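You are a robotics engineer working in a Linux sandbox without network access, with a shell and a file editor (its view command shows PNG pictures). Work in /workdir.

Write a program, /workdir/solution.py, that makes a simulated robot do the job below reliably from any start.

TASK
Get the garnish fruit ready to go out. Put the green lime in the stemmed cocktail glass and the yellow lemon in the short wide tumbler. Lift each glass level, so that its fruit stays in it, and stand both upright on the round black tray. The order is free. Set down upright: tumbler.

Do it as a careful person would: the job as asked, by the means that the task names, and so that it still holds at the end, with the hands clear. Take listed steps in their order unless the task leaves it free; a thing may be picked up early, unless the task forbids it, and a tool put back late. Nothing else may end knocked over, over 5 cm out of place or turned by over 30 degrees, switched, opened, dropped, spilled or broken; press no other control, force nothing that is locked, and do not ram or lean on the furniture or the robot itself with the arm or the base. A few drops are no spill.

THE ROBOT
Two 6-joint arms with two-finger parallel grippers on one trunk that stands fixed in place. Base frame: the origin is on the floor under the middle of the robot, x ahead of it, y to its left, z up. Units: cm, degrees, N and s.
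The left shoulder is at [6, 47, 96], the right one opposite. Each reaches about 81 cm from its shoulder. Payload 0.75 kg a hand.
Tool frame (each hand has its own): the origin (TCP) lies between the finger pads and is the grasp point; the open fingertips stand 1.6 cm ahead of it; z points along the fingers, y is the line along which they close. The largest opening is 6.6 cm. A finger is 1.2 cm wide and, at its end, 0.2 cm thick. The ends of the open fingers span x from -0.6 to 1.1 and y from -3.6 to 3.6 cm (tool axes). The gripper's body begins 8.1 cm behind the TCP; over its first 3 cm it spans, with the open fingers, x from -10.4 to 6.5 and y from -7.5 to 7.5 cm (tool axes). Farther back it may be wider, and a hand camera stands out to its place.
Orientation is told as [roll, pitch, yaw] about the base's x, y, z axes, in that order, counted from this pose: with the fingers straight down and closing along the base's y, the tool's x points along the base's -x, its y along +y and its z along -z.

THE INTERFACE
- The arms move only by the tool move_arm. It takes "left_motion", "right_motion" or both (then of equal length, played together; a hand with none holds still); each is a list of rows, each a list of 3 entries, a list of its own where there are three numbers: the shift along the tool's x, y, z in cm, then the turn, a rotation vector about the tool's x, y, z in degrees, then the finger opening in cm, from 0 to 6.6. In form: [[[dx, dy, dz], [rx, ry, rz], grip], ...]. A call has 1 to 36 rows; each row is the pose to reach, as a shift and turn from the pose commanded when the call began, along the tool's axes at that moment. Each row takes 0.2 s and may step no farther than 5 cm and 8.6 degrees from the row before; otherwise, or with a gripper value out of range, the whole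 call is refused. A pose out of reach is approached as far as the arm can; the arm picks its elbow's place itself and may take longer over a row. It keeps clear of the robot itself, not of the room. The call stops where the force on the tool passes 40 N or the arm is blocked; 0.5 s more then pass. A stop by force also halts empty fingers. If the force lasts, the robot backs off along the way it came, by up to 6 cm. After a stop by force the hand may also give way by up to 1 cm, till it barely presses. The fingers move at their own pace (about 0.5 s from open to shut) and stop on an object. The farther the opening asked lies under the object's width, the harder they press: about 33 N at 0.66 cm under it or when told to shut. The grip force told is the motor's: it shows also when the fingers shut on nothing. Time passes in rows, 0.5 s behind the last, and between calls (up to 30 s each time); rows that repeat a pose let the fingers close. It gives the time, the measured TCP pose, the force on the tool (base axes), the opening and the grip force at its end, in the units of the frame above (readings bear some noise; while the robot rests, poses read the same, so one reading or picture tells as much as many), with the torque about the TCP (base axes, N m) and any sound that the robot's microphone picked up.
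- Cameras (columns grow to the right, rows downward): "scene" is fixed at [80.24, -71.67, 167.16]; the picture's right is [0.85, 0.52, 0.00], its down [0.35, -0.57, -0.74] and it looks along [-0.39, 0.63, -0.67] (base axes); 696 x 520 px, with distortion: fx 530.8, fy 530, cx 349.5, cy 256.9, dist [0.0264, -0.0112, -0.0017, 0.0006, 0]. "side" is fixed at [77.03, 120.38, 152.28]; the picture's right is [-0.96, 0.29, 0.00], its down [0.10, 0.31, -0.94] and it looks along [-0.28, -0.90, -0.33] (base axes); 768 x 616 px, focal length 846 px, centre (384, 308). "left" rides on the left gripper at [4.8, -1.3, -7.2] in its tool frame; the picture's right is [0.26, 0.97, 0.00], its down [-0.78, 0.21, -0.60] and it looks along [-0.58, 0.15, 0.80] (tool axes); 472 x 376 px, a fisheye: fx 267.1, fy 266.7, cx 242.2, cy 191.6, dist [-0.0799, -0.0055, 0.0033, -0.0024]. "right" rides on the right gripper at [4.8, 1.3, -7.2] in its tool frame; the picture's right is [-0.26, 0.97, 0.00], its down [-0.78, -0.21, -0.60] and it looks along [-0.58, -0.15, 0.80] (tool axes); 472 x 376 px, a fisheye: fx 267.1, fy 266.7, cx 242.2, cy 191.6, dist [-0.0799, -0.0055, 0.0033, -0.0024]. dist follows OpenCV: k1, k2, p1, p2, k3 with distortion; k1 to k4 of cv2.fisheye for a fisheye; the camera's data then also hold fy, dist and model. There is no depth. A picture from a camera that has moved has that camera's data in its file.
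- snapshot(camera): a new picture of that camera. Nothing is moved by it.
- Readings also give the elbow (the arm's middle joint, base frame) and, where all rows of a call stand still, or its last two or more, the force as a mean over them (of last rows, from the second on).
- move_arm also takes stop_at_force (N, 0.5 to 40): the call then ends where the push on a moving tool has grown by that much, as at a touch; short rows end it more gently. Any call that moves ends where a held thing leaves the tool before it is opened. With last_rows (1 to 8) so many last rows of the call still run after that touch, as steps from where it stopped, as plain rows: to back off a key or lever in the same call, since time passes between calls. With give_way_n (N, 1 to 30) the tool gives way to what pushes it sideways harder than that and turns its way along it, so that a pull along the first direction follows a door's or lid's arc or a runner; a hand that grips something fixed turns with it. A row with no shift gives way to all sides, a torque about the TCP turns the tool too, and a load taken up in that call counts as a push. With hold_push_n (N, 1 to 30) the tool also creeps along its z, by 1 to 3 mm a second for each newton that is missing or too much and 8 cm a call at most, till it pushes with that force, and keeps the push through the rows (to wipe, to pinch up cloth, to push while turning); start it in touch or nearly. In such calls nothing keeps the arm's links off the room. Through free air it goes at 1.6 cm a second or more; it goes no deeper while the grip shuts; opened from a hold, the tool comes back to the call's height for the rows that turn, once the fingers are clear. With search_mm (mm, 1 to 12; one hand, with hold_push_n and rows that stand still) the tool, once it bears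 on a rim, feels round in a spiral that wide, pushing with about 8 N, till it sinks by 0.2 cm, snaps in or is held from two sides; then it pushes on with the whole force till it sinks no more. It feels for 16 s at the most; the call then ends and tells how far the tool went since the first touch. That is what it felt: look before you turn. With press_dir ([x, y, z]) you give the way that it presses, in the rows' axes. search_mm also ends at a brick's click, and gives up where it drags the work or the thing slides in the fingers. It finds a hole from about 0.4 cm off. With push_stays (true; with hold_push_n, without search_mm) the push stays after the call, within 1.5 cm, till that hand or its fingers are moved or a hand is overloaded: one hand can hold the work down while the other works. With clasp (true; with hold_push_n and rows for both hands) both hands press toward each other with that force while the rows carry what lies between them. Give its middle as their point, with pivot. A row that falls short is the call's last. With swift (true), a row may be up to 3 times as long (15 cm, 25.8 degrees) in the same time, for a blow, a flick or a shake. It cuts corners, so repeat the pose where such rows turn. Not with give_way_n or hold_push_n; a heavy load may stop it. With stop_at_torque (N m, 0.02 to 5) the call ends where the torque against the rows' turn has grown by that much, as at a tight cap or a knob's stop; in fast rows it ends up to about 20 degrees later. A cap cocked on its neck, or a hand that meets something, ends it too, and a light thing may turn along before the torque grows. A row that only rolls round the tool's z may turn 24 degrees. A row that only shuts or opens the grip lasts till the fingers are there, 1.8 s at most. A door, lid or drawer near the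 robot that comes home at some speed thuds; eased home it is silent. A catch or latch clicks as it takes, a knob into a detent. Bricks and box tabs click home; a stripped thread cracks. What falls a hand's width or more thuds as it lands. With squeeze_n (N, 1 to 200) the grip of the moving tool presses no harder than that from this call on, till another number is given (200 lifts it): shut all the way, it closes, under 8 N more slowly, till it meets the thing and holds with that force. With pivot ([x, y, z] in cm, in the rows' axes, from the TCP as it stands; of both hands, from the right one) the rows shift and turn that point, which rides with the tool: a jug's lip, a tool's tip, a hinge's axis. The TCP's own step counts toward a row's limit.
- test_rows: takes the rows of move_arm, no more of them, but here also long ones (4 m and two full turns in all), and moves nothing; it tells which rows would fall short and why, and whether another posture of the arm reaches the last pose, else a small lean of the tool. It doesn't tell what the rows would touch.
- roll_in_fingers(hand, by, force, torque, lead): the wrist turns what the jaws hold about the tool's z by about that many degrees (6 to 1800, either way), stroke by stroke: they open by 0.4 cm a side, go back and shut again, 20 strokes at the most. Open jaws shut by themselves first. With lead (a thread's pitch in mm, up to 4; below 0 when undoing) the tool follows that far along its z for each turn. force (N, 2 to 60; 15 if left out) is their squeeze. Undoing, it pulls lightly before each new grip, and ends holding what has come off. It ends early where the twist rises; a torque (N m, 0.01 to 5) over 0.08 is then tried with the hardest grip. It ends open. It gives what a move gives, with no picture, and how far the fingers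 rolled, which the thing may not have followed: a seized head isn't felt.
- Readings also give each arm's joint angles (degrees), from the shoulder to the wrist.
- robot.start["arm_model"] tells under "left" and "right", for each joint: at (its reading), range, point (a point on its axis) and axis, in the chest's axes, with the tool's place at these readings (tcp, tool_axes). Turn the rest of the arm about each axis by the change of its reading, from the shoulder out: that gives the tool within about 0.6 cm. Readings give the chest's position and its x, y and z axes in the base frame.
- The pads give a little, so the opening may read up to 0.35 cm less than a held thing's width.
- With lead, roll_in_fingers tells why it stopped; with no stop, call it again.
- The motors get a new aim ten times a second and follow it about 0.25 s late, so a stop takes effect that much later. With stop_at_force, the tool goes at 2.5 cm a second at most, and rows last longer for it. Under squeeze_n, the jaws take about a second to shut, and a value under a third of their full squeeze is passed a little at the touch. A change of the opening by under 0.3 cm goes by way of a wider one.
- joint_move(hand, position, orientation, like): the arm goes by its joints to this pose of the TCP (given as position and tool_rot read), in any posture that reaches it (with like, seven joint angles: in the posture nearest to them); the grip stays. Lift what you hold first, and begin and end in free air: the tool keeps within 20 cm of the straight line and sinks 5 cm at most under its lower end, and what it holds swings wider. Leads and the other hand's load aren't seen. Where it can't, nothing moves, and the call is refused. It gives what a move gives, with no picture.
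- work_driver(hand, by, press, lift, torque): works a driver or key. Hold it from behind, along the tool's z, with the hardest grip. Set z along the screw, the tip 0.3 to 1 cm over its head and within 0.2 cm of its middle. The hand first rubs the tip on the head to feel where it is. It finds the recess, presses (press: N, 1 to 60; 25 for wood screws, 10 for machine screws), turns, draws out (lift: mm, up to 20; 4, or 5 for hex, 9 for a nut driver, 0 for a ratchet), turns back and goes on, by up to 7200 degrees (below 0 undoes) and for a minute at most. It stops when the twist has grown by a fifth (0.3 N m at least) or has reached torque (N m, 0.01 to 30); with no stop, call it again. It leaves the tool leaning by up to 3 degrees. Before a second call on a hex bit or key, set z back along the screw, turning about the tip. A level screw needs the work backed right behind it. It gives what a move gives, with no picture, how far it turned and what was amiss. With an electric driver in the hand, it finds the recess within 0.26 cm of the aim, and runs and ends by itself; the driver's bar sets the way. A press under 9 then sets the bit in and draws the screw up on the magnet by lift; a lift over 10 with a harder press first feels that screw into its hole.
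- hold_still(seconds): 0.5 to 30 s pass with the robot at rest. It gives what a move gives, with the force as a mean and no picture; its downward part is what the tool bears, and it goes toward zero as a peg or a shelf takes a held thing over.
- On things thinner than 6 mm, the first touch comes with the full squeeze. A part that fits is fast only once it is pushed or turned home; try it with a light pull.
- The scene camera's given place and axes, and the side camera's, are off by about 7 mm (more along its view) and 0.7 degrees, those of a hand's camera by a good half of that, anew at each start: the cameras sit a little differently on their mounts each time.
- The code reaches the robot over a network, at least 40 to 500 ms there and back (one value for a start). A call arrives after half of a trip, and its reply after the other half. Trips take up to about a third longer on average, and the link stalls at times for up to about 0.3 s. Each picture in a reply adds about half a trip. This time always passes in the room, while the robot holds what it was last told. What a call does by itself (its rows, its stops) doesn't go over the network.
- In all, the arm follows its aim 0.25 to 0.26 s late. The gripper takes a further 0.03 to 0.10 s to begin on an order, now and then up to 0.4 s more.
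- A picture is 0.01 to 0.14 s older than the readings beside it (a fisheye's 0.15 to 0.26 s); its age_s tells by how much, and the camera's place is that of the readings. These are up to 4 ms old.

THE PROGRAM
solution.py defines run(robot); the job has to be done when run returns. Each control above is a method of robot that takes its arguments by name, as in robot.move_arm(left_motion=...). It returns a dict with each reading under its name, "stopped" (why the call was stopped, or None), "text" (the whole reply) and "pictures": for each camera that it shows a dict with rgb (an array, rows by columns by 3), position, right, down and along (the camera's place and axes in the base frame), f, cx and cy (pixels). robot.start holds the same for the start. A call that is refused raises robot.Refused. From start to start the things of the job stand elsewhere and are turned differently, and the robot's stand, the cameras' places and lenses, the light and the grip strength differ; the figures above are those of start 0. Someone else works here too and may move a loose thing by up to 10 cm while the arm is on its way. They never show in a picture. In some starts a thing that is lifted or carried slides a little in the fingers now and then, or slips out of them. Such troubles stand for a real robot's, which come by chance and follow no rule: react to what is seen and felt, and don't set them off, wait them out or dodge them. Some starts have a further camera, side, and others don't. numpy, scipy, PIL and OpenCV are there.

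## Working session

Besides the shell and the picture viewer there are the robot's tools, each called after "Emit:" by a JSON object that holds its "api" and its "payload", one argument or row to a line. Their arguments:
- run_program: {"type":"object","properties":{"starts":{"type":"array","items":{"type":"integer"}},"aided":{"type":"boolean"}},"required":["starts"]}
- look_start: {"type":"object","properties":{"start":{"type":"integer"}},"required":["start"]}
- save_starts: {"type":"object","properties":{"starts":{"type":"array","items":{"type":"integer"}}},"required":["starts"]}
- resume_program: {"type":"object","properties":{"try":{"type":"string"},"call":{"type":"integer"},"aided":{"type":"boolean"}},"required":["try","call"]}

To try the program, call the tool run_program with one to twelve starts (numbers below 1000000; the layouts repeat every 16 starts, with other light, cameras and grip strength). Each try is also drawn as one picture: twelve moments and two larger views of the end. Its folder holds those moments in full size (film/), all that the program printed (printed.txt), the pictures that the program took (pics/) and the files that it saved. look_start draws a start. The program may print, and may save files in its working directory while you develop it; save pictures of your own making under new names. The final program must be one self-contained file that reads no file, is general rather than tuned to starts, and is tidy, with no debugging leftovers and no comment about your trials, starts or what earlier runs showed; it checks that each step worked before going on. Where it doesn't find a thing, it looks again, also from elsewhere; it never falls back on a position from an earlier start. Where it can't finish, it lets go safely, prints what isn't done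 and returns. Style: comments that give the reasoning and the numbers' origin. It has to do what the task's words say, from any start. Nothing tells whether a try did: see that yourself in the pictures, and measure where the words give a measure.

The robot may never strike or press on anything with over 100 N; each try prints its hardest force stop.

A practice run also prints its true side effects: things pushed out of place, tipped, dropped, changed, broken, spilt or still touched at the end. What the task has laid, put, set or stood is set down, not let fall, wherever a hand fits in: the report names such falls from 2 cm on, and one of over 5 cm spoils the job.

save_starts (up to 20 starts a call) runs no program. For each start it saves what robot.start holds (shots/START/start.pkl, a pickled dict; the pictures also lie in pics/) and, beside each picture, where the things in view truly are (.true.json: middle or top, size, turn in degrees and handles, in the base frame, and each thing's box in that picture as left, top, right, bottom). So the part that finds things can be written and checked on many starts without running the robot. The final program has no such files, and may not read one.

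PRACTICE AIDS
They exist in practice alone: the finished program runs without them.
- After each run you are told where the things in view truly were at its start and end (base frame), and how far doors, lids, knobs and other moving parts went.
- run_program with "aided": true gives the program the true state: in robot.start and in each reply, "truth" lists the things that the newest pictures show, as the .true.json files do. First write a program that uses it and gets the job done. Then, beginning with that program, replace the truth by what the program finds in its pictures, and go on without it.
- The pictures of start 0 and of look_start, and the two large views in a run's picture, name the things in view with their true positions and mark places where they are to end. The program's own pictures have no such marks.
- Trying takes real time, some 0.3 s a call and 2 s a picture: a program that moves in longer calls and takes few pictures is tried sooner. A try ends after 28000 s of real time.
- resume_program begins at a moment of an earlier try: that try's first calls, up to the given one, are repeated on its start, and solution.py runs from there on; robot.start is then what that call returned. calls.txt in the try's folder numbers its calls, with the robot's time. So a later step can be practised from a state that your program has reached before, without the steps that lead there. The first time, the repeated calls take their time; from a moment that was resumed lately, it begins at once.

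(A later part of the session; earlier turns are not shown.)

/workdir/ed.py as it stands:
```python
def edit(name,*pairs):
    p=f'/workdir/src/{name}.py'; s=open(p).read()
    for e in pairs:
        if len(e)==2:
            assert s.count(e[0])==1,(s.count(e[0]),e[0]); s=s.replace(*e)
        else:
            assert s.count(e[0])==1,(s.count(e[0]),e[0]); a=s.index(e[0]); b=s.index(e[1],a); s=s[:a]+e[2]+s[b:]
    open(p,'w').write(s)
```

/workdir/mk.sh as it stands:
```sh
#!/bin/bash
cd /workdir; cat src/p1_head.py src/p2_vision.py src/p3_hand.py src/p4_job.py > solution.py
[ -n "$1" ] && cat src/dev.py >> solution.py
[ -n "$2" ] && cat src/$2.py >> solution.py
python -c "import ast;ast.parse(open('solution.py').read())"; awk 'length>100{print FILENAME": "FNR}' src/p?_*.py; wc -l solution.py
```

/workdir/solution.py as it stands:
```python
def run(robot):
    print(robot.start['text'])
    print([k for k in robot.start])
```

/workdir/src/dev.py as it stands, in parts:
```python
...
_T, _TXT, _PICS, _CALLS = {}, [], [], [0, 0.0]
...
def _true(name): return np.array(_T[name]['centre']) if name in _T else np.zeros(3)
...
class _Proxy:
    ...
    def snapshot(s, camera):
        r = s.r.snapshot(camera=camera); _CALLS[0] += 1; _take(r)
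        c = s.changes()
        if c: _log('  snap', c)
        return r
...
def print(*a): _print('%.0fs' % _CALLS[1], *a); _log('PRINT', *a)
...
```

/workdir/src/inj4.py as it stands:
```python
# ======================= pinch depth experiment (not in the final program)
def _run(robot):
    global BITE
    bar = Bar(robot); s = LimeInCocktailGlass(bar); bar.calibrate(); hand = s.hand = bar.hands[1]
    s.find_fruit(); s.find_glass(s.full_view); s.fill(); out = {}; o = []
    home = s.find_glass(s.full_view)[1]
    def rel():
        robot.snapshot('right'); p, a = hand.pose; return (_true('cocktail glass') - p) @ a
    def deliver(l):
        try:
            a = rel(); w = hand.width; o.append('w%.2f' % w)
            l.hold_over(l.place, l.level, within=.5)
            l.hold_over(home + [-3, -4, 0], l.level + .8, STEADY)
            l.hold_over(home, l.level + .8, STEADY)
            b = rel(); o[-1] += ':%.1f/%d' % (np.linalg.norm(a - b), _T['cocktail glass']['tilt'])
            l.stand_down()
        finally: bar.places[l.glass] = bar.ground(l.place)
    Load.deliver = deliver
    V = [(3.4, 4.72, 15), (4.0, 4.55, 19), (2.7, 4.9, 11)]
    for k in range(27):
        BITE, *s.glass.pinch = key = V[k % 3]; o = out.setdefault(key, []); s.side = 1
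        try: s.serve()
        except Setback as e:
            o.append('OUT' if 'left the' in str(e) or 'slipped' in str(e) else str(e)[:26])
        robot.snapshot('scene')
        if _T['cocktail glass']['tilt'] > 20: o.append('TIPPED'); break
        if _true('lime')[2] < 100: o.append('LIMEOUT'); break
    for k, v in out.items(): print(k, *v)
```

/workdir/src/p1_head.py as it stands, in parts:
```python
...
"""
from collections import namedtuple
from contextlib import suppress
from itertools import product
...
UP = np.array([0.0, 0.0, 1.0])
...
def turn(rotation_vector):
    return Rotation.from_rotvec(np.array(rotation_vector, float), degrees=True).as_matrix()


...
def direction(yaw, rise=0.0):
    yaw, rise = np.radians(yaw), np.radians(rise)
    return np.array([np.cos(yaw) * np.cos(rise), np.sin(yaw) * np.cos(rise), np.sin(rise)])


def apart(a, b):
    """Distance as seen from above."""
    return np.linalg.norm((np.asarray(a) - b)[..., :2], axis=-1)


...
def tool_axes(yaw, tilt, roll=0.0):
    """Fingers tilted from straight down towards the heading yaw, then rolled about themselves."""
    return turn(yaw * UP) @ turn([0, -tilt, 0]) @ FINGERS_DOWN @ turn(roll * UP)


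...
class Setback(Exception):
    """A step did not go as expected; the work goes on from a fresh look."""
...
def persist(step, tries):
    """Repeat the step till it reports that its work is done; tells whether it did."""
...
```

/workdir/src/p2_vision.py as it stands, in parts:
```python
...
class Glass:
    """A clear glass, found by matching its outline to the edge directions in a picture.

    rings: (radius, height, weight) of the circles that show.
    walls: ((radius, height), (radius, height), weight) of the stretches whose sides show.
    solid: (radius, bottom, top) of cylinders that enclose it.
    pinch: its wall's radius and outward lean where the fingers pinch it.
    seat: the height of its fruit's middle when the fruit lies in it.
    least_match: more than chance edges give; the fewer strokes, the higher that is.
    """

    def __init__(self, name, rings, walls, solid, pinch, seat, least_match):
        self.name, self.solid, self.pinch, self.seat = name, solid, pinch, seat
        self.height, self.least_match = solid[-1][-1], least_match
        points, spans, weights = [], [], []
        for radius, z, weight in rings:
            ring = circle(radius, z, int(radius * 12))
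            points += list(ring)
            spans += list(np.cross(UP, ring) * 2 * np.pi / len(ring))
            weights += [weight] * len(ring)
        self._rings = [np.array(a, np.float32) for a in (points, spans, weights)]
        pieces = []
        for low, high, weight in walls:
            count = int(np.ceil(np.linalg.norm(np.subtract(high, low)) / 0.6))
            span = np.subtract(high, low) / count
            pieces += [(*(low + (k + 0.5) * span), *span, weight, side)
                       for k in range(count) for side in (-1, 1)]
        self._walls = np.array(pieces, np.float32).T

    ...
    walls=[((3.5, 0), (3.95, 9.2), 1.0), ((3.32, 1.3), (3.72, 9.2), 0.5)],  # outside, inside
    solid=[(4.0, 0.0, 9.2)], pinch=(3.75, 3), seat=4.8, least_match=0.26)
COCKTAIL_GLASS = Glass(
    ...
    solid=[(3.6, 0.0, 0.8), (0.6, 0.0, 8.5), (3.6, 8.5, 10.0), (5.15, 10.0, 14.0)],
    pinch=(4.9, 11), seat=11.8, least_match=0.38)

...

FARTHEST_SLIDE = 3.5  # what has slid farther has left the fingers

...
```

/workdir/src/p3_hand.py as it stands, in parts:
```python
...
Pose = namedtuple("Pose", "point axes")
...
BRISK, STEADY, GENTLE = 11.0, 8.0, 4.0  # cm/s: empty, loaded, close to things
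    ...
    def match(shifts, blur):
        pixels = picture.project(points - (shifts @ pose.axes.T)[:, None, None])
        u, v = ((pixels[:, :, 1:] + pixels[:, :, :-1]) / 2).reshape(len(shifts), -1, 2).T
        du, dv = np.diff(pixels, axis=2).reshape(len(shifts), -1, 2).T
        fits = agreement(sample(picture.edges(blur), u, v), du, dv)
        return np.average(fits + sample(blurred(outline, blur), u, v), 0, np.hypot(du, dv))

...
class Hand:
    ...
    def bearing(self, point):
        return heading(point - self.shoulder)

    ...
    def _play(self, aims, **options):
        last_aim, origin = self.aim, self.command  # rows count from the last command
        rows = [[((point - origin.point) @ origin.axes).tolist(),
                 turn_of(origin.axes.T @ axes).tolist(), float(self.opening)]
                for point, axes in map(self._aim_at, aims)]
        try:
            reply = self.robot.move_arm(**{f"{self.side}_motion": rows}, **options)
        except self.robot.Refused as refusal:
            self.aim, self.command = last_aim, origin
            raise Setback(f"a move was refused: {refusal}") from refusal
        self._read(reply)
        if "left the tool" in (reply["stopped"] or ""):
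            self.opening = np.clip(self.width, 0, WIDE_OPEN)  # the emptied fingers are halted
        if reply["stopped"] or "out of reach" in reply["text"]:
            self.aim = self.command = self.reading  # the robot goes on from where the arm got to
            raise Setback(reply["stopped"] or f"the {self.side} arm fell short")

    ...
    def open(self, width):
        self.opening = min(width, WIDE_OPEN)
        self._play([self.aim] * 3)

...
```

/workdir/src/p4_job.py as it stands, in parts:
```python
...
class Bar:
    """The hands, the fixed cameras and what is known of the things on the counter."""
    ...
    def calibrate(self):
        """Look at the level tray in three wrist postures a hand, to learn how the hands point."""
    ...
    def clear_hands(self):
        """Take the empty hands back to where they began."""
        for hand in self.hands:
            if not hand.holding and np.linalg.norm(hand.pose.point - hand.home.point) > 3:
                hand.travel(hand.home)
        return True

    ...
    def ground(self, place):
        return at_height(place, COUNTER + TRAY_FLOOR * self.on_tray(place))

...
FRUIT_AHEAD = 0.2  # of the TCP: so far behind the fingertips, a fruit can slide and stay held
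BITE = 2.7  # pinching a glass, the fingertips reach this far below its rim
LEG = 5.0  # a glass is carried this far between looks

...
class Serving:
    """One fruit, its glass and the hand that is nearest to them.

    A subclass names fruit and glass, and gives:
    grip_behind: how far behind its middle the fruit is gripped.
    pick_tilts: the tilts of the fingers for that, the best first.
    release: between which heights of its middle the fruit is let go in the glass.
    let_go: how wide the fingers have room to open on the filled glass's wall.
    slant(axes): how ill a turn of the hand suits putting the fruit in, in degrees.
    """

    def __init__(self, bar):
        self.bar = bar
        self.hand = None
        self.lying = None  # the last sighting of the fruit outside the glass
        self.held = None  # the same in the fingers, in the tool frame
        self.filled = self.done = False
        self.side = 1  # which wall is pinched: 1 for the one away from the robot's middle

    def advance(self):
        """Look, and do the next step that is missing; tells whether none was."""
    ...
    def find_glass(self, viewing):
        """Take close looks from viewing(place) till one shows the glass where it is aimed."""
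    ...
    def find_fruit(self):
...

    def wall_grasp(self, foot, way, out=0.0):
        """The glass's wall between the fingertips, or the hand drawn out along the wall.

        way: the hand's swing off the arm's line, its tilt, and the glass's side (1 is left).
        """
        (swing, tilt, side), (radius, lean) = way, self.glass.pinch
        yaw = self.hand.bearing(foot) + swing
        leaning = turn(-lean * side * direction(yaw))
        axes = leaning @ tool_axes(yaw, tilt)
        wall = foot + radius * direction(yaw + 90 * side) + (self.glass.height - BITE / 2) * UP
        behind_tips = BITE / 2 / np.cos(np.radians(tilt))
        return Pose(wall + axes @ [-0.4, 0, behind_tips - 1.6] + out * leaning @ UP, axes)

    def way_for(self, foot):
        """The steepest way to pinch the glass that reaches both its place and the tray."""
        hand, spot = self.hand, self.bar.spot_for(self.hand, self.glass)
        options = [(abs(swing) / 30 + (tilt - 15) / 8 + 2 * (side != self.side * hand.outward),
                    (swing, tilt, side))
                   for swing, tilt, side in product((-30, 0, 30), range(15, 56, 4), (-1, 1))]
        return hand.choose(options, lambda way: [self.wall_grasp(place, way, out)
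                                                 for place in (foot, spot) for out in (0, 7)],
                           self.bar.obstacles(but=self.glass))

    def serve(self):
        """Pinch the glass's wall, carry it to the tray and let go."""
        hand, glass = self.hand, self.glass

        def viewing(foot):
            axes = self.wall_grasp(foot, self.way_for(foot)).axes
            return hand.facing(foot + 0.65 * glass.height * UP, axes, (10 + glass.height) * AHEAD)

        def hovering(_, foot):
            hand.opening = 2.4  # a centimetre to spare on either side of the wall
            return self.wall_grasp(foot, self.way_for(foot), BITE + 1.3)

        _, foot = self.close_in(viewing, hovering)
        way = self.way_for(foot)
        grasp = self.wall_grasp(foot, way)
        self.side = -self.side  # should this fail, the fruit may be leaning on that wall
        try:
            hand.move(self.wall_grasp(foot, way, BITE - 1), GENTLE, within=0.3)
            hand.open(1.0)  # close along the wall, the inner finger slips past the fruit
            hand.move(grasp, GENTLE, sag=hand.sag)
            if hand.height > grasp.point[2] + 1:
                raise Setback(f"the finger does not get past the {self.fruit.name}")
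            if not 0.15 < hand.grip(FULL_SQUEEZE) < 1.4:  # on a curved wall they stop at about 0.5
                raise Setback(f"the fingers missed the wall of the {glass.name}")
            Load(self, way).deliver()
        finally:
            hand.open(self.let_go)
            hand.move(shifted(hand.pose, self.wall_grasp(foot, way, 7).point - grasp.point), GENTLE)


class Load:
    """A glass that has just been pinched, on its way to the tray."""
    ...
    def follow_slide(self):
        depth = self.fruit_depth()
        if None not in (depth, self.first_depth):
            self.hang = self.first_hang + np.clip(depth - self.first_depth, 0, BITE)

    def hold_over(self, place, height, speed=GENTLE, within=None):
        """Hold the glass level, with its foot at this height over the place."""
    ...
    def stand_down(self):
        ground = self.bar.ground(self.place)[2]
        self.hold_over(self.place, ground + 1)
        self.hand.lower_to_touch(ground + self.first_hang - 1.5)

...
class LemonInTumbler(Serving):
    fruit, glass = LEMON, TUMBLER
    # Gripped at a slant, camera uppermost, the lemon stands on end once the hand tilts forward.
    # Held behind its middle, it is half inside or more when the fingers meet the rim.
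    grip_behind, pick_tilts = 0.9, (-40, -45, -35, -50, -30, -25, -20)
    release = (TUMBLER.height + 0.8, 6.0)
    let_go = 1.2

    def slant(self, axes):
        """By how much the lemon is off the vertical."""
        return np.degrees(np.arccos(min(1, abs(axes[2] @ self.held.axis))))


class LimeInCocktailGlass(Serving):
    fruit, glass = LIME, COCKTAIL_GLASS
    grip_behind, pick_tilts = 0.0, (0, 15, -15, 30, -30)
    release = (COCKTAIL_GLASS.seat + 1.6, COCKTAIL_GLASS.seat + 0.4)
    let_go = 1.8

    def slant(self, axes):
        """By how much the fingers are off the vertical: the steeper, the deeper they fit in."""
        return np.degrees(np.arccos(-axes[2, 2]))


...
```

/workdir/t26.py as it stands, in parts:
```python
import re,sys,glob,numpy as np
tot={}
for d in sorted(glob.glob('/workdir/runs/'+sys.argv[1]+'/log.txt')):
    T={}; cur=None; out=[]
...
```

```bash
cd /workdir && python - <<'E'
from ed import edit
edit('p1_head',("from collections import namedtuple\n","import re\nfrom collections import namedtuple\n"))
edit('p3_hand',('''        if reply["stopped"] or "out of reach" in reply["text"]:
''','''        shortfalls = map(float, re.findall(r"short by ([\\d.]+) cm", reply["text"]))
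        if reply["stopped"] or max(shortfalls, default=0) > 0.5:
'''))
edit('p2_vision',
("    pinch: its wall's radius and outward lean where the fingers pinch it.\n",
 "    bite: how far below its rim the fingertips reach when they pinch its wall.\n    pinch: the radius and outward lean of that stretch of the wall.\n"),
("solid, pinch, seat, least_match):","solid, bite, pinch, seat, least_match):"),
("self.name, self.solid, self.pinch, self.seat = name, solid, pinch, seat","self.name, self.solid, self.bite, self.pinch, self.seat = name, solid, bite, pinch, seat"),
("pinch=(3.75, 3)","bite=2.7, pinch=(3.75, 3)"),("pinch=(4.9, 11)","bite=4.0, pinch=(4.55, 19)"))
edit('p4_job',
("BITE = 2.7  # pinching a glass, the fingertips reach this far below its rim\n",""),
("    let_go: how wide the fingers have room to open on the filled glass's wall.\n",
 "    slide_in, let_go: the openings that there is room for beside the fruit, astride the wall.\n"),
("        wall = foot + radius * direction(yaw + 90 * side) + (self.glass.height - BITE / 2) * UP\n        behind_tips = BITE / 2 /",
 "        depth = self.glass.bite / 2\n        wall = foot + radius * direction(yaw + 90 * side) + (self.glass.height - depth) * UP\n        behind_tips = depth /"),
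("self.way_for(foot), BITE + 1.3)","self.way_for(foot), glass.bite + 1.3)"),
("way, BITE - 1)","way, glass.bite - 1)"),
("hand.open(1.0)  #","hand.open(self.slide_in)  #"),
("self.first_depth, 0, BITE)","self.first_depth, 0, self.glass.bite)"),
("    let_go = 1.2\n","    slide_in, let_go = 1.0, 1.2\n"),("    let_go = 1.8\n","    slide_in, let_go = 1.4, 1.8\n"))
s=open('src/inj4.py').read()
s=s[:s.index('def _run')]+'''def _run(robot):
    bar = Bar(robot); bar.calibrate(); out = {}; o = []
    def rel():
        robot.snapshot(hand.side); p, a = hand.pose; return (_true(n) - p) @ a
    def deliver(l):
        try:
            a = rel(); o.append('%.1f' % (_true(n)[2] + l.glass.height / 2 - hand.height + 1.45))
            l.hold_over(l.place, l.level, within=.5)
            l.hold_over(home + [-3, 4 * hand.outward, 0], l.level + .8, STEADY)
            l.hold_over(home, l.level + .8, STEADY)
            b = rel(); o[-1] += ':%.1f/%d' % (np.linalg.norm(a - b), _T[n]['tilt'])
            l.stand_down(); rel(); l.serving.at = _true(n)
        finally: bar.places[l.glass] = bar.ground(l.place)
    Load.deliver = deliver
    for s, hand, V, N in ((LemonInTumbler(bar), bar.hands[0], [3.9, 3.3, 2.7], 18), (LimeInCocktailGlass(bar), bar.hands[1], [4.0], 8)):
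        s.hand = hand; n = s.glass.name
        def fill():
            s.find_fruit(); s.find_glass(s.full_view); s.fill(); return True
        if not persist(fill, 2): continue
        home = s.find_glass(s.full_view)[1]
        for k in range(N):
            s.glass.bite = key = V[k % len(V)]; o = out.setdefault(key, [])
            try:
                s.serve(); rel()
                if apart(s.at, _true(n)) > .7: o[-1] += 'MOVED%.1f' % apart(s.at, _true(n))
            except Setback as e:
                o.append('OUT' if 'left the' in str(e) or 'slipped' in str(e) else 'BLOCK' if 'past' in str(e) else str(e)[:26])
            robot.snapshot('scene')
            if _T[n]['tilt'] > 20: o.append('TIPPED'); break
        bar.clear_hands()
    for k, v in out.items(): print(k, *v)
'''
open('src/inj4.py','w').write(s)
E
grep -n BITE src/p?_*.py; ./mk.sh dev inj4
```

```text
1568 solution.py
```

Emit:
{"api": "run_program", "payload": {
  "starts": [0,5,106,1006,3,2001],
  "aided": true
}}

```text
start 0: the program ran to its end; ended at 806 s after 604 calls; force stops 0; side effects: none; picture: runs/035_start0/film.png
truly, at the start (base frame, cm): lime middle [48.1, -21.9, 92.3], turned 10.0 degrees; cocktail glass middle [64.2, -32.6, 97.0], turned 32.0 degrees; lemon middle [53.8, 31.3, 92.8], turned -168.0 degrees; tumbler middle [66.7, 25.4, 94.6], turned 123.0 degrees; round tray middle [56.0, 0.0, 91.3], turned -90.0 degrees; plastic cup middle [50.0, 66.0, 94.4], turned -90.0 degrees; sponge middle [47.0, -66.0, 91.6]; plastic cup middle [46.0, 76.0, 94.4], turned 60.0 degrees; plastic cup middle [61.0, 66.0, 94.4], turned 10.0 degrees; plastic cup middle [57.0, 75.0, 94.4], turned -40.0 degrees
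truly, at the end (base frame, cm): lime middle [63.6, -32.1, 101.5], turned 34.0 degrees; cocktail glass middle [63.6, -32.2, 97.0], turned 28.0 degrees; lemon middle [72.5, 26.1, 94.4], turned -139.0 degrees; tumbler middle [72.4, 26.0, 94.6], turned 122.0 degrees; round tray middle [56.0, 0.0, 91.3], turned -90.0 degrees; sponge middle [47.0, -66.0, 91.6]; plastic cup middle [50.0, 66.0, 94.4], turned -90.0 degrees; plastic cup middle [46.0, 76.0, 94.4], turned 60.0 degrees; plastic cup middle [61.0, 66.0, 94.4], turned 10.0 degrees; plastic cup middle [57.0, 75.0, 94.4], turned -40.0 degrees
truly, parts that move: lane two send button slides from 0 (shut) to 2 (open) mm: -0 at the start, -0 to -0 on the way, -0 at the end; lane three send button slides from 0 (shut) to 2 (open) mm: -0 at the start, -0 to -0 on the way, -0 at the end; lane five send button slides from 0 (shut) to 2 (open) mm: -0 at the start, -0 to -0 on the way, -0 at the end; lane four send button slides from 0 (shut) to 2 (open) mm: -0 at the start, -0 to -0 on the way, -0 at the end; lane one send button slides from 0 (shut) to 2 (open) mm: -0 at the start, -0 to -0 on the way, -0 at the end; lane six send button slides from 0 (shut) to 2 (open) mm: -0 at the start, -0 to -0 on the way, -0 at the end
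806s 3.9 BLOCK BLOCK BLOCK BLOCK the left hand is held up BLOCK
806s 3.3 BLOCK BLOCK BLOCK BLOCK BLOCK BLOCK
806s 2.7 2.0:0.7/3 1.6:0.8/3 BLOCK OUT BLOCK BLOCK
806s 4.0 BLOCK 3.5:0.3/3 3.3:0.9/7MOVED0.8 3.3:0.2/2 3.2:0.6/5MOVED0.7 3.6:1.1/6 3.2:0.3/4 3.5:0.4/4

start 5: the program ran to its end; ended at 1195 s after 811 calls; force stops 0; side effects: none; picture: runs/035_start5/film.png
truly, at the start (base frame, cm): lime middle [46.5, -37.4, 92.3], turned 6.0 degrees; cocktail glass middle [58.0, -34.9, 97.0], turned -58.0 degrees; lemon middle [52.5, 33.9, 92.8], turned 69.0 degrees; tumbler middle [66.2, 35.1, 94.7], turned 10.0 degrees; round tray middle [51.3, 1.0, 91.2], turned -26.0 degrees; plastic cup middle [50.0, 66.0, 94.4], turned -90.0 degrees; sponge middle [47.0, -66.0, 91.6]; plastic cup middle [46.0, 76.0, 94.4], turned 60.0 degrees; plastic cup middle [61.0, 66.0, 94.4], turned 10.0 degrees; plastic cup middle [57.0, 75.0, 94.4], turned -40.0 degrees
truly, at the end (base frame, cm): lime middle [57.2, -34.2, 101.6], turned 0.0 degrees; cocktail glass middle [57.3, -34.4, 97.0], turned -63.0 degrees; lemon middle [66.3, 34.2, 94.9], turned -159.0 degrees; tumbler middle [66.3, 34.3, 94.7], turned 8.0 degrees; round tray middle [51.3, 1.0, 91.2], turned -26.0 degrees; sponge middle [47.0, -66.0, 91.6]; plastic cup middle [50.0, 66.0, 94.4], turned -90.0 degrees; plastic cup middle [46.0, 76.0, 94.4], turned 60.0 degrees; plastic cup middle [61.0, 66.0, 94.4], turned 10.0 degrees; plastic cup middle [57.0, 75.0, 94.4], turned -40.0 degrees
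truly, parts that move: lane two send button slides from 0 (shut) to 2 (open) mm: -0 at the start, -0 to 0.1 on the way, -0 at the end; lane three send button slides from 0 (shut) to 2 (open) mm: -0 at the start, -0 to -0 on the way, -0 at the end; lane five send button slides from 0 (shut) to 2 (open) mm: -0 at the start, -0 to -0 on the way, -0 at the end; lane four send button slides from 0 (shut) to 2 (open) mm: -0 at the start, -0 to -0 on the way, -0 at the end; lane one send button slides from 0 (shut) to 2 (open) mm: -0 at the start, -0 to -0 on the way, -0 at the end; shaker lid turns from 0 (shut) to 100 (open) degrees: 100 at the start, 100 to 100 on the way, 100 at the end; lane two cup carrier slides from 0 (shut) to 480 (open) mm: 478.3 at the start, 478.3 to 478.3 on the way, 478.3 at the end; lane six send button slides from 0 (shut) to 2 (open) mm: -0 at the start, -0 to -0 on the way, -0 at the end
1194s 3.9 BLOCK 3.6:0.2/3 BLOCK 3.3:0.3/1 3.3:0.5/3 3.5:0.6/2
1194s 3.3 3.4:1.0/5 3.0:2.1/1 3.6:3.5/9 3.1:0.4/2 3.2:3.2/10 3.0:0.1/2
1194s 2.7 2.7:0.1/2 2.8:0.2/2 2.7:0.7/5 2.9:0.4/3 2.6:0.1/1 2.9:0.3/1
1194s 4.0 3.2:0.1/2 3.2:0.8/3 3.2:0.2/2 3.4:0.5/5 3.2:0.2/3 3.2:0.3/4 3.2:0.2/3 3.3:0.2/3

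start 106: the program ran to its end; ended at 1055 s after 846 calls; force stops 0; side effects: none; picture: runs/035_start106/film.png
truly, at the start (base frame, cm): lime middle [45.0, -27.3, 92.3], turned 132.0 degrees; cocktail glass middle [60.8, -35.6, 97.0], turned 58.0 degrees; lemon middle [44.9, 24.4, 92.8], turned 109.0 degrees; tumbler middle [61.5, 26.7, 94.6], turned -158.0 degrees; round tray middle [56.0, 0.0, 91.3], turned -90.0 degrees; sponge middle [47.0, -66.0, 91.6]; plastic cup middle [50.0, 66.0, 94.4], turned -90.0 degrees; plastic cup middle [46.0, 76.0, 94.4], turned 60.0 degrees; plastic cup middle [61.0, 66.0, 94.4], turned 10.0 degrees; plastic cup middle [57.0, 75.0, 94.4], turned -40.0 degrees
truly, at the end (base frame, cm): lime middle [60.3, -35.3, 101.7], turned 172.0 degrees; cocktail glass middle [60.3, -34.9, 97.0], turned 64.0 degrees; lemon middle [61.4, 27.4, 94.2], turned -159.0 degrees; tumbler middle [61.4, 27.3, 94.6], turned -120.0 degrees; round tray middle [56.0, 0.0, 91.3], turned -90.0 degrees; sponge middle [47.0, -66.0, 91.6]; plastic cup middle [50.0, 66.0, 94.4], turned -90.0 degrees; plastic cup middle [46.0, 76.0, 94.4], turned 60.0 degrees; plastic cup middle [61.0, 66.0, 94.4], turned 10.0 degrees; plastic cup middle [57.0, 75.0, 94.4], turned -40.0 degrees
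truly, parts that move: lane two send button slides from 0 (shut) to 2 (open) mm: -0 at the start, -0 to -0 on the way, -0 at the end; lane three send button slides from 0 (shut) to 2 (open) mm: -0 at the start, -0 to -0 on the way, -0 at the end; lane five send button slides from 0 (shut) to 2 (open) mm: -0 at the start, -0 to -0 on the way, -0 at the end; lane four send button slides from 0 (shut) to 2 (open) mm: -0 at the start, -0 to -0 on the way, -0 at the end; lane one send button slides from 0 (shut) to 2 (open) mm: -0 at the start, -0 to -0 on the way, -0 at the end; lane six send button slides from 0 (shut) to 2 (open) mm: -0 at the start, -0 to -0 on the way, -0 at the end
1055s 3.9 3.2:2.3/3 3.0:0.2/1 3.5:1.3/13 2.9:0.3/1 3.3:0.2/0 2.9:0.2/1
1055s 3.3 2.7:0.2/1 2.8:2.3/7 2.7:0.7/5 2.9:0.2/2 2.7:0.4/2 2.9:0.3/2
1055s 2.7 2.3:0.6/6 2.3 OUT 2.5:0.1/0 2.3:0.1/1 2.3:0.1/1 2.4:0.0/0
1055s 4.0 3.5:0.3/4 3.5:0.2/2 3.4:0.3/3 3.6 OUT 3.5:0.6/4 3.5:0.5/4 3.6:0.2/4 3.5:0.3/3

start 1006: the program ran to its end; ended at 961 s after 827 calls; force stops 0; side effects: none; picture: runs/035_start1006/film.png
truly, at the start (base frame, cm): lime middle [37.8, -32.2, 92.3], turned 0.0 degrees; cocktail glass middle [56.0, -31.7, 97.0], turned 159.0 degrees; lemon middle [39.1, 22.8, 92.8], turned -115.0 degrees; tumbler middle [51.6, 20.8, 94.6], turned 176.0 degrees; round tray middle [46.0, -5.0, 91.3], turned -90.0 degrees; plastic cup middle [40.0, 61.0, 94.4], turned -90.0 degrees; plastic cup middle [36.0, 71.0, 94.4], turned 60.0 degrees; plastic cup middle [51.0, 61.0, 94.4], turned 10.0 degrees; sponge middle [37.0, -71.0, 91.6]; plastic cup middle [47.0, 70.0, 94.4], turned -40.0 degrees; lane five send button middle [62.9, -39.4, 90.2], slid to -0.0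 (shut 0.0, open 0.2); tall glass middle [40.0, 84.0, 97.5], turned -90.0 degrees; lane one send button middle [65.0, 53.7, 90.2], slid to -0.0 (shut 0.0, open 0.2); lane two send button middle [62.1, 30.2, 90.2], slid to -0.0 (shut 0.0, open 0.2)
truly, at the end (base frame, cm): lime middle [55.8, -32.1, 101.5], turned -6.0 degrees; cocktail glass middle [55.9, -31.7, 97.0], turned 143.0 degrees; lemon middle [52.5, 20.6, 94.9], turned -170.0 degrees; tumbler middle [52.2, 20.1, 94.6], turned 174.0 degrees; round tray middle [46.0, -5.0, 91.3], turned -90.0 degrees; plastic cup middle [40.0, 61.0, 94.4], turned -90.0 degrees; plastic cup middle [36.0, 71.0, 94.4], turned 60.0 degrees; plastic cup middle [51.0, 61.0, 94.4], turned 10.0 degrees; sponge middle [37.0, -71.0, 91.6]; plastic cup middle [47.0, 70.0, 94.4], turned -40.0 degrees; lane five send button middle [62.9, -39.4, 90.2], slid to -0.0 (shut 0.0, open 0.2); tall glass middle [40.0, 84.0, 97.5], turned -90.0 degrees; lane two send button middle [62.1, 30.2, 90.2], slid to -0.0 (shut 0.0, open 0.2)
truly, parts that move: lane five send button slides from 0 (shut) to 2 (open) mm: -0 at the start, -0 to -0 on the way, -0 at the end; lane one send button slides from 0 (shut) to 2 (open) mm: -0 at the start, -0 to -0 on the way, -0 at the end; lane two send button slides from 0 (shut) to 2 (open) mm: -0 at the start, -0 to -0 on the way, -0 at the end; lane three send button slides from 0 (shut) to 2 (open) mm: -0 at the start, -0 to -0 on the way, -0 at the end; lane four send button slides from 0 (shut) to 2 (open) mm: -0 at the start, -0 to -0 on the way, -0 at the end; lane six send button slides from 0 (shut) to 2 (open) mm: -0 at the start, -0 to -0 on the way, -0 at the end
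961s 3.9 3.0:0.1/0 3.3:0.1/1 3.0:0.2/2 3.5:4.3/8 3.0:0.1/1 3.5:0.1/1
961s 3.3 2.6:4.1/15 2.4:0.1/2 2.6:0.1/0 2.3:0.1/1 2.6:0.1/0 2.5:2.1/4
961s 2.7 2.0:0.1/1 2.2:0.1/0 2.2:0.1/1 2.0:0.1/1 2.0:0.1/2 2.2:2.8/4
961s 4.0 3.3:0.3/3 2.9:0.3/2 3.5:0.3/4 3.2:0.3/5 3.4:0.2/3 3.1:0.1/4 3.3:0.8/4 3.2:0.3/2

start 3: the program ran to its end; ended at 1092 s after 845 calls; force stops 0; side effects: none; picture: runs/035_start3/film.png
truly, at the start (base frame, cm): lime middle [39.7, -29.2, 92.3], turned 128.0 degrees; cocktail glass middle [53.1, -27.0, 97.0], turned 173.0 degrees; lemon middle [43.6, 37.2, 92.8], turned -100.0 degrees; tumbler middle [49.5, 26.4, 94.6], turned 162.0 degrees; round tray middle [46.0, 0.0, 91.3], turned -90.0 degrees; plastic cup middle [40.0, 66.0, 94.4], turned -90.0 degrees; sponge middle [37.0, -66.0, 91.6]; plastic cup middle [51.0, 66.0, 94.4], turned 10.0 degrees; plastic cup middle [36.0, 76.0, 94.4], turned 60.0 degrees; plastic cup middle [47.0, 75.0, 94.4], turned -40.0 degrees; lane two send button middle [62.1, 35.2, 90.2], slid to -0.0 (shut 0.0, open 0.2); lane five send button middle [62.9, -34.4, 90.2], slid to -0.0 (shut 0.0, open 0.2); lane one send button middle [65.0, 58.7, 90.2], slid to -0.0 (shut 0.0, open 0.2)
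truly, at the end (base frame, cm): lime middle [52.9, -26.7, 101.6], turned 15.0 degrees; cocktail glass middle [52.9, -26.6, 97.0], turned 178.0 degrees; lemon middle [49.5, 27.2, 94.9], turned -120.0 degrees; tumbler middle [49.5, 26.9, 94.6], turned 155.0 degrees; round tray middle [46.0, 0.0, 91.3], turned -90.0 degrees; plastic cup middle [40.0, 66.0, 94.4], turned -90.0 degrees; sponge middle [37.0, -66.0, 91.6]; plastic cup middle [51.0, 66.0, 94.4], turned 10.0 degrees; plastic cup middle [36.0, 76.0, 94.4], turned 60.0 degrees; plastic cup middle [47.0, 75.0, 94.4], turned -40.0 degrees; lane two send button middle [62.1, 35.2, 90.2], slid to -0.0 (shut 0.0, open 0.2); lane five send button middle [62.9, -34.4, 90.2], slid to -0.0 (shut 0.0, open 0.2)
truly, parts that move: lane two send button slides from 0 (shut) to 2 (open) mm: -0 at the start, -0 to -0 on the way, -0 at the end; lane five send button slides from 0 (shut) to 2 (open) mm: -0 at the start, -0 to -0 on the way, -0 at the end; lane one send button slides from 0 (shut) to 2 (open) mm: -0 at the start, -0 to -0 on the way, -0 at the end; lane three send button slides from 0 (shut) to 2 (open) mm: -0 at the start, -0 to -0 on the way, -0 at the end; lane four send button slides from 0 (shut) to 2 (open) mm: -0 at the start, -0 to -0 on the way, -0 at the end; lane six send button slides from 0 (shut) to 2 (open) mm: -0 at the start, -0 to -0 on the way, -0 at the end
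1092s 3.9 3.0:0.1/2 3.6:0.1/3 BLOCK 3.2:0.2/3 2.9:0.2/2 3.3:0.0/1
1092s 3.3 2.9:0.3/4 2.8:0.0/1 2.8:0.1/3 2.5:0.1/1 2.8:0.1/2 2.7:0.2/1
1092s 2.7 1.9:0.1/2 2.6:0.1/3 1.8:0.1/1 2.1:0.1/2 2.3:0.1/1 2.2:0.1/2
1092s 4.0 3.4:0.2/4 3.4:0.1/3 3.5:0.2/4 3.3:0.2/2 3.5:0.3/4 3.4:0.1/2 3.4:0.3/4 3.3:0.2/2

start 2001: the program ran to its end; ended at 981 s after 814 calls; force stops 0; side effects: none; picture: runs/035_start2001/film.png
truly, at the start (base frame, cm): lime middle [46.0, -32.0, 92.3], turned -112.0 degrees; cocktail glass middle [56.9, -26.2, 97.0], turned -164.0 degrees; lemon middle [37.4, 28.9, 92.8], turned -125.0 degrees; tumbler middle [62.1, 28.0, 94.6], turned -86.0 degrees; round tray middle [48.2, 3.6, 91.2], turned -87.0 degrees; sponge middle [42.0, -61.0, 91.6]; plastic cup middle [45.0, 71.0, 94.4], turned -90.0 degrees; plastic cup middle [56.0, 71.0, 94.4], turned 10.0 degrees; plastic cup middle [41.0, 81.0, 94.4], turned 60.0 degrees
truly, at the end (base frame, cm): lime middle [56.7, -26.1, 101.5], turned 34.0 degrees; cocktail glass middle [56.3, -25.5, 97.0], turned -161.0 degrees; lemon middle [62.1, 27.3, 94.9], turned -170.0 degrees; tumbler middle [62.1, 27.1, 94.6], turned -70.0 degrees; round tray middle [48.2, 3.6, 91.2], turned -87.0 degrees; sponge middle [42.0, -61.0, 91.6]; plastic cup middle [45.0, 71.0, 94.4], turned -90.0 degrees; plastic cup middle [56.0, 71.0, 94.4], turned 10.0 degrees; plastic cup middle [41.0, 81.0, 94.4], turned 60.0 degrees
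truly, parts that move: lane two send button slides from 0 (shut) to 2 (open) mm: -0 at the start, -0 to -0 on the way, -0 at the end; lane three send button slides from 0 (shut) to 2 (open) mm: -0 at the start, -0 to -0 on the way, -0 at the end; lane five send button slides from 0 (shut) to 2 (open) mm: -0 at the start, -0 to -0 on the way, -0 at the end; lane four send button slides from 0 (shut) to 2 (open) mm: -0 at the start, -0 to -0 on the way, -0 at the end; lane one send button slides from 0 (shut) to 2 (open) mm: -0 at the start, -0 to -0 on the way, -0 at the end; lane six send button slides from 0 (shut) to 2 (open) mm: -0 at the start, -0 to -0 on the way, -0 at the end
981s 3.9 3.2:0.5/4 3.2:0.4/3 3.2 OUT 3.2:0.2/0 2.9:0.0/0 3.5:0.1/3
981s 3.3 3.0:0.3/3 2.8:0.2/0 2.8:4.5/23MOVED1.9 3.0:0.2/0 2.7:0.1/1 3.1:0.1/1
981s 2.7 2.0:0.2/1 2.4:0.6/4 2.1:0.1/0 2.4:0.4/3 2.5 OUT 2.6 OUT
981s 4.0 3.7:0.5/5 BLOCK 3.7:0.5/5 BLOCK 3.8:0.3/3 3.5:0.4/4 3.7:1.0/4 3.8:0.3/4
```

```bash
cd /workdir && grep -B4 "get past" runs/035_start0/log.txt | grep -v "^--" | cut -c1-170 | grep -v "PRINT" | sed -n '1,8p;25,36p'; grep -B4 "get past" runs/035_start2001/log.txt | cut -c1-170; grep -E "P[0-9]+ hand tumbler" runs/035_start0/log.txt | sed -n '4,12p'
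```

```text
 52  77.6    P22 hand tumbler 0.41(+0.18) err [ 0.08 -0.44  0.17]
 54  79.4    P23 hand tumbler 0.48(+0.18) err [-0.22 -0.47  0.47]
 57  84.0    P24 hand tumbler 0.36(+0.18) err [ 0.25 -0.69  0.13]
 69 100.7    P25 hand tumbler 0.45(+0.18) err [ 0.15 -0.87 -0.01]
 74 106.8    P26 hand tumbler 0.43(+0.18) err [ 0.46 -0.29  0.47]
 84 121.4    P27 hand tumbler 0.48(+0.18) err [-0.15 -0.55  0.37]
 87 125.4    P28 hand tumbler 0.41(+0.18) err [ 0.8  -0.84 -0.09]
113 155.7    P30 hand tumbler 0.44(+0.18) err [-0.08 -0.68  0.31]
119 163.2    P31 hand tumbler 0.35(+0.18) err [ 0.06 -0.29  0.36]
```

```bash
cd /workdir && awk '$1>=49 && $1<=92' runs/035_start0/log.txt | cut -c1-175; grep -E "r serve  [0-9]+ .*e \[[^]]* (1\.[0-9]|2\.)" -B2 -A1 runs/035_start2001/log.txt | cut -c1-175
```

```text
 49  74.7 l fill/insert  11 [ 66.9  25.3 108.4] e [ 0.   0.1 -0. ] F8 w 6.24 q [-2 37 -1]  
 50  76.6 l find_glass  6 [ 57.6  28.2 110.1] e [-0.   0.   0.1] F21 w 6.24 q [-3 57  1]  
 51  77.6 l find_glass  2 [ 57.5  28.2 108.8] e [-0.2  0.   0.1] F21 w 6.24 q [-3 55  1]  
 52  77.6    P22 hand tumbler 0.41(+0.18) err [ 0.08 -0.44  0.17]
 53  79.4 l close_in/find_glass  4 [ 59.8  27.8 105.2] e [-0.2  0.  -0. ] F6 w 6.24 q [ 3 38 -4]  
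 54  79.4    P23 hand tumbler 0.48(+0.18) err [-0.22 -0.47  0.47]
 55  81.9 l serve/close_in  7 [ 68.8  28.4 105.3] e [-0.1 -0.1  0.1] F23 w 2.64 q [ 5 49 -7]  
 56  84.0 l serve/close_in  5 [ 68.8  28.5 101.9] e [-0.2  0.1 -0.3] F9 w 2.45 q [ 6 44 -8]  
 57  84.0    P24 hand tumbler 0.36(+0.18) err [ 0.25 -0.69  0.13]
 58  85.8 l serve  4 [ 69.   28.3 100.6] e [-0.1  0.1  0.7] F9 w 2.45 q [ 7 40 -9]  
 59  86.8 l serve  2 [69.1 28.1 99.4] e [-0.1  0.   0.3] F8 w 2.47 q [ 7 39 -9]  
 60  87.8 l serve  2 [69.1 28.  99.7] e [-0.  -0.2  0.2] F3 w 2.45 q [  7  39 -10] lemo[66.9, 25.5, 94.5, 108] 
 61  90.1 l serve open 3 [ 69.2  28.1 100. ] e [-0.  -0.1  0.5] F16 w 1.46 q [ 7 40 -9] lemo[67.3, 25.7, 94.5, 108] tumb[67.3, 25.7, 94.6, 0] 
 62  91.8 l serve  5 [69.2 27.9 98.1] e [ 0.2 -0.2  1.7] F22 w 1.05 q [  8  34 -10]  
 63  93.0 l serve open 3 [69.2 27.8 98.1] e [ 0.2 -0.2  1.7] F20 w 1.19 q [  8  34 -10]  
 64  96.0 l serve  12 [ 69.2  28.1 105.4] e [-0.1 -0.1  0.3] F9 w 1.17 q [ 6 47 -7]  
 66  97.7 l close_in/find_glass  4 [ 66.7  28.8 109.8] e [-0.1  0.1 -0.2] F7 w 1.17 q [ 5 52 -6]  
 67  99.3 l close_in/find_glass  5 [ 59.7  26.7 109.9] e [-0.1  0.  -0.1] F22 w 1.17 q [-7 47  2]  
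 68 100.7 l close_in/find_glass  4 [ 59.7  26.7 105.3] e [-0.1  0.1  0.1] F6 w 1.17 q [-8 38  3]  
 69 100.7    P25 hand tumbler 0.45(+0.18) err [ 0.15 -0.87 -0.01]
 70 103.1 l serve/close_in  7 [ 66.7  21.  105.1] e [0.1 0.1 0.2] F26 w 2.36 q [-10  49   6]  
 71 104.7 l serve/close_in  5 [ 66.6  20.8 101.3] e [ 0.  -0.  -0.6] F13 w 2.36 q [-10  43   7]  
 72 105.7 l serve/close_in  2 [ 66.7  20.8 102.6] e [ 0.1 -0.1 -0. ] F14 w 2.36 q [-10  44   7]  
 73 106.8 l serve/close_in  2 [ 66.5  21.  102. ] e [0.1 0.1 0. ] F28 w 2.36 q [-11  43   7]  
 74 106.8    P26 hand tumbler 0.43(+0.18) err [ 0.46 -0.29  0.47]
 75 108.5 l serve  4 [ 67.   21.2 100. ] e [-0.1 -0.   0.2] F23 w 2.36 q [-12  33   8]  
 76 110.7 l serve open 3 [67.  21.4 99.8] e [-0.1  0.2 -0. ] F10 w 1.04 q [-13  33   9] lemo[67.7, 25.6, 94.5, 109] tumb[67.7, 25.6, 94.6, 0] 
 77 112.1 l serve  4 [67.1 21.3 98.8] e [-0.  -0.   1.3] F11 w 1.02 q [-13  29  10]  
 78 113.3 l serve open 3 [67.2 21.3 98.8] e [0.  0.  1.2] F9 w 1.22 q [-13  29   9] lemo[67.9, 25.7, 94.4, 109] tumb[67.9, 25.7, 94.6, 0] 
 79 116.4 l serve  12 [ 67.1  21.  105.8] e [0.  0.  0.1] F8 w 1.22 q [-11  42   7]  
 81 118.0 l close_in/find_glass  4 [ 64.9  22.1 110.1] e [0.1 0.  0.1] F26 w 1.22 q [-11  46   6]  
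 82 119.8 l close_in/find_glass  5 [ 60.2  28.3 110. ] e [-0.2  0.  -0. ] F21 w 1.22 q [ 2 40 -2]  
 83 121.4 l close_in/find_glass  5 [ 60.3  28.2 104.8] e [-0.1 -0.   0.1] F6 w 1.22 q [ 4 31 -5]  
 84 121.4    P27 hand tumbler 0.48(+0.18) err [-0.15 -0.55  0.37]
 85 123.8 l serve/close_in  7 [ 69.5  28.8 105.4] e [-0.1  0.   0.3] F24 w 2.41 q [ 6 42 -8]  
 86 125.4 l serve/close_in  5 [ 69.5  28.8 102.2] e [-0.2 -0.   0.2] F6 w 2.41 q [  7  37 -10]  
 87 125.4    P28 hand tumbler 0.41(+0.18) err [ 0.8  -0.84 -0.09]
 88 127.4 l serve  5 [69.9 28.4 99.9] e [-0.1 -0.1  0.3] F7 w 2.43 q [  8  34 -11]  
 89 128.4 l serve  2 [70.  28.4 99.7] e [-0.2 -0.2  0.3] F7 w 2.45 q [  9  34 -11]  
 90 130.0 l serve open 3 [70.  28.4 99.4] e [-0.2 -0.2  0.1] F4 w 0.97 q [  9  34 -11] lemo[68.6, 25.9, 94.5, 110] tumb[68.6, 25.8, 94.6, 0] 
 91 131.3 l serve  3 [70.1 28.3 98.7] e [ 0.1 -0.1  0.9] F14 w 0.99 q [  9  31 -12]  
 92 133.1 l serve grip 5 [70.1 28.3 98.7] e [ 0.1 -0.1  0.9] F19 w 0.85 q [ 10  30 -12]  
660 788.5 r serve  2 [ 53.2 -24.1 104.3] e [-0.   0.1  0.3] F8 w 2.44 q [ -9  63 -19]  
661 789.9 r serve open 3 [ 53.2 -24.2 104.1] e [-0.   0.   0.1] F4 w 1.45 q [ -9  63 -19]  
662 791.5 r serve  5 [ 53.8 -24.  102.8] e [-0.1  0.5  1.4] F23 w 1.45 q [ -9  58 -19] lime[58.1, -26.9, 101.9, 16] cock[57.0, -27.5, 97.1, 2] 
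663 792.6 r serve open 3 [ 53.8 -24.1 102.7] e [-0.1  0.5  1.3] F11 w 1.89 q [ -9  58 -20] lime[58.3, -27.2, 101.9, 17] cock[57.3, -27.6, 97.0, 0] 
--
699 838.7 r serve  5 [ 53.  -23.6 104.5] e [-0.2  0.1  0.2] F8 w 2.42 q [ -9  64 -19]  
700 840.1 r serve open 3 [ 53.  -23.8 104.4] e [-0.1 -0.   0.1] F9 w 1.44 q [ -9  63 -19] lime[57.5, -27.2, 101.8, 10] 
701 841.7 r serve  5 [ 53.8 -23.8 102.8] e [-0.   0.6  1.4] F13 w 1.44 q [ -9  58 -20] lime[57.8, -27.1, 101.8, 9] cock[57.1, -27.2, 97.1, 1] 
702 842.9 r serve open 3 [ 53.8 -23.8 102.7] e [-0.   0.5  1.3] F11 w 1.88 q [ -9  58 -20] lime[57.9, -27.3, 101.7, 9] cock[57.3, -27.3, 97.0, 0] 
```

```bash
cd /workdir; cat > t29.py <<'E'
import re,glob,sys,numpy as np
ev=[];tot=0
for d in sorted(sum([glob.glob('/workdir/runs/'+g) for g in sys.argv[1:]],[])):
    T={};st=None
    for l in open(d+'/log.txt'):
        m=re.match(r'\s*(\d+)\s+([\d.]+) ([lr]) (\S*) .*?\[([^]]*)\] e .* w ([\d.]+)',l)
        T.update({n:np.array(eval(v)) for n,v in re.findall(r'(tumb|cock)(\[[^]]*\])',l)})
        if not m: continue
        n='tumb' if m[3]=='l' else 'cock'
        if n not in T: continue
        z=float(m[5].split()[2])-T[n][2]
        if 'serve grip' in l: st=[0,z,[]]; tot+=1; ev.append(st[2])
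        elif st and 'hold_over' in l:
            st[0]+=1
            if z-st[1]>.45 or float(m[6])<.15: st[2].append((st[0],round(z-st[1],1),n[0]+('OUT' if float(m[6])<.15 or 'left the' in l else '')))
            st[1]=z
        else: st=None
print(tot,[' '.join('%d:%.1f%s'%x for x in e) for e in ev if e])
E
python t29.py '018*' '019*' '020*' '021*' '022*' '027*' '029*'; python t29.py '033*' '035*'
```

```text
75 ['2:1.1c', '1:0.5c', '1:0.5c', '1:0.6c', '1:2.9t']
330 ['1:0.5c', '1:0.7c', '1:0.7c', '1:0.6c', '1:0.6c', '1:1.8c', '1:0.6c', '1:0.5c', '2:0.6c', '1:0.6c', '1:0.8c', '1:0.7c', '1:0.6c', '1:0.5c', '1:0.6c', '1:0.7c', '1:0.6c', '1:0.5c', '1:0.7c', '1:1.6c', '2:1.3c', '1:0.6c', '1:0.7c', '1:0.5c', '1:0.5c 3:1.6c', '1:0.5c', '1:0.5c', '2:7.5cOUT', '1:0.5c', '1:0.7c', '1:1.3c', '1:1.4c', '2:2.4c', '1:0.5c', '3:4.0t', '1:2.5t 2:1.8t', '1:2.0t', '2:2.7t', '1:0.5c', '1:2.1t', '1:2.1t', '1:2.7t 2:1.9tOUT', '1:3.8c 2:0.9cOUT', '1:3.6t 3:2.0tOUT', '2:3.4t 5:1.0t', '2:5.4tOUT', '1:3.2t 2:2.2tOUT', '1:1.7t', '1:3.3t', '1:3.1t', '1:0.7c', '1:0.5c']
```

```bash
cd /workdir && python - <<'E'
from ed import edit
edit('p2_vision',
("    bite: how far below its rim the fingertips reach when they pinch its wall.\n    pinch: the radius and outward lean of that stretch of the wall.\n",
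 "    pinch: the radius at which the fingers pass its rim, and their lean for each cm of depth.\n"),
("solid, bite, pinch, seat, least_match):","solid, pinch, seat, least_match):"),
("self.name, self.solid, self.bite, self.pinch, self.seat = name, solid, bite, pinch, seat","self.name, self.solid, self.pinch, self.seat = name, solid, pinch, seat"),
("bite=2.7, pinch=(3.75, 3)","pinch=(3.8, 0.9)"),("bite=4.0, pinch=(4.55, 19)","pinch=(5.2, 4.6)"),
("FARTHEST_SLIDE = 3.5","FARTHEST_SLIDE = 4.8"))
edit('p4_job',
("LEG = 5.0 ","BITE = 4.2  # this much of the fingers' length goes past a glass's rim to pinch it\nLEG = 5.0 "),
("robot's middle\n","robot's middle\n        self.bite = BITE\n"),
("    def wall_grasp(self, foot, way, out=0.0):","    def way_for",
'''    def wall_grasp(self, foot, way, depth=None):
        """The fingers astride the glass's wall, their tips so deep below the rim, or all the way.

        way: the hand's swing off the arm's line, its tilt, and the glass's side (1 is left).
        """
        (swing, tilt, side), (radius, lean) = way, self.glass.pinch
        edge = np.radians(tilt + 11)  # of the fingers' lower edge, as they taper
        deepest = self.bite * np.cos(edge)
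        depth = deepest if depth is None else depth
        yaw = self.hand.bearing(foot) + swing
        leaning = turn(-lean * deepest * side * direction(yaw))
        axes = leaning @ tool_axes(yaw, tilt)
        rim = foot + radius * direction(yaw + 90 * side) + self.glass.height * UP
        # The round wall jams between the flat fingers unless it touches the middle of their part
        # below the rim.  That goes from where the lower edge enters to the far end of the tip.
        forward = (depth * np.tan(edge) - 1.3 * np.cos(np.radians(tilt))) / 2
        corner = rim + forward * direction(yaw) - depth * leaning @ UP
        return Pose(corner - axes @ [0.9, 0, 1.4], axes)  # the tip's lower corner, in tool axes

'''),
("[self.wall_grasp(place, way, out)\n                                                 for place in (foot, spot) for out in (0, 7)]",
 "[self.wall_grasp(place, way, depth)\n                                                 for place in (foot, spot) for depth in (None, -4)]"),
("self.way_for(foot), glass.bite + 1.3)","self.way_for(foot), depth=-1.3)"),
("        grasp = self.wall_grasp(foot, way)\n","        grasp, clear = self.wall_grasp(foot, way), self.wall_grasp(foot, way, depth=-4)\n"),
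("way, glass.bite - 1)","way, depth=1)"),
('''                raise Setback(f"the finger does not get past the {self.fruit.name}")
''','''                self.bite = max(0.85 * self.bite, 0.65 * BITE)  # less will have to do
                raise Setback(f"the fingers do not get down the wall of the {glass.name}")
'''),
("self.wall_grasp(foot, way, 7).point - grasp.point","clear.point - grasp.point"),
("self.first_depth, 0, self.glass.bite)","self.first_depth, 0, BITE)"))
s=open('src/inj4.py').read()
s=s.replace("[3.9, 3.3, 2.7], 18)","['T'], 10)").replace("[4.0], 8)","['C'], 10)").replace("s.glass.bite = key =","s.bite = BITE; key =").replace("'past' in","'get down' in").replace("'%.1f' % (_true(n)[2] + l.glass.height / 2 - hand.height + 1.45)","'%.1f w%.1f' % (_true(n)[2] + l.glass.height / 2 - hand.height + 1.45, hand.width)")
open('src/inj4.py','w').write(s)
E
./mk.sh dev inj4
```

```text
1575 solution.py
```

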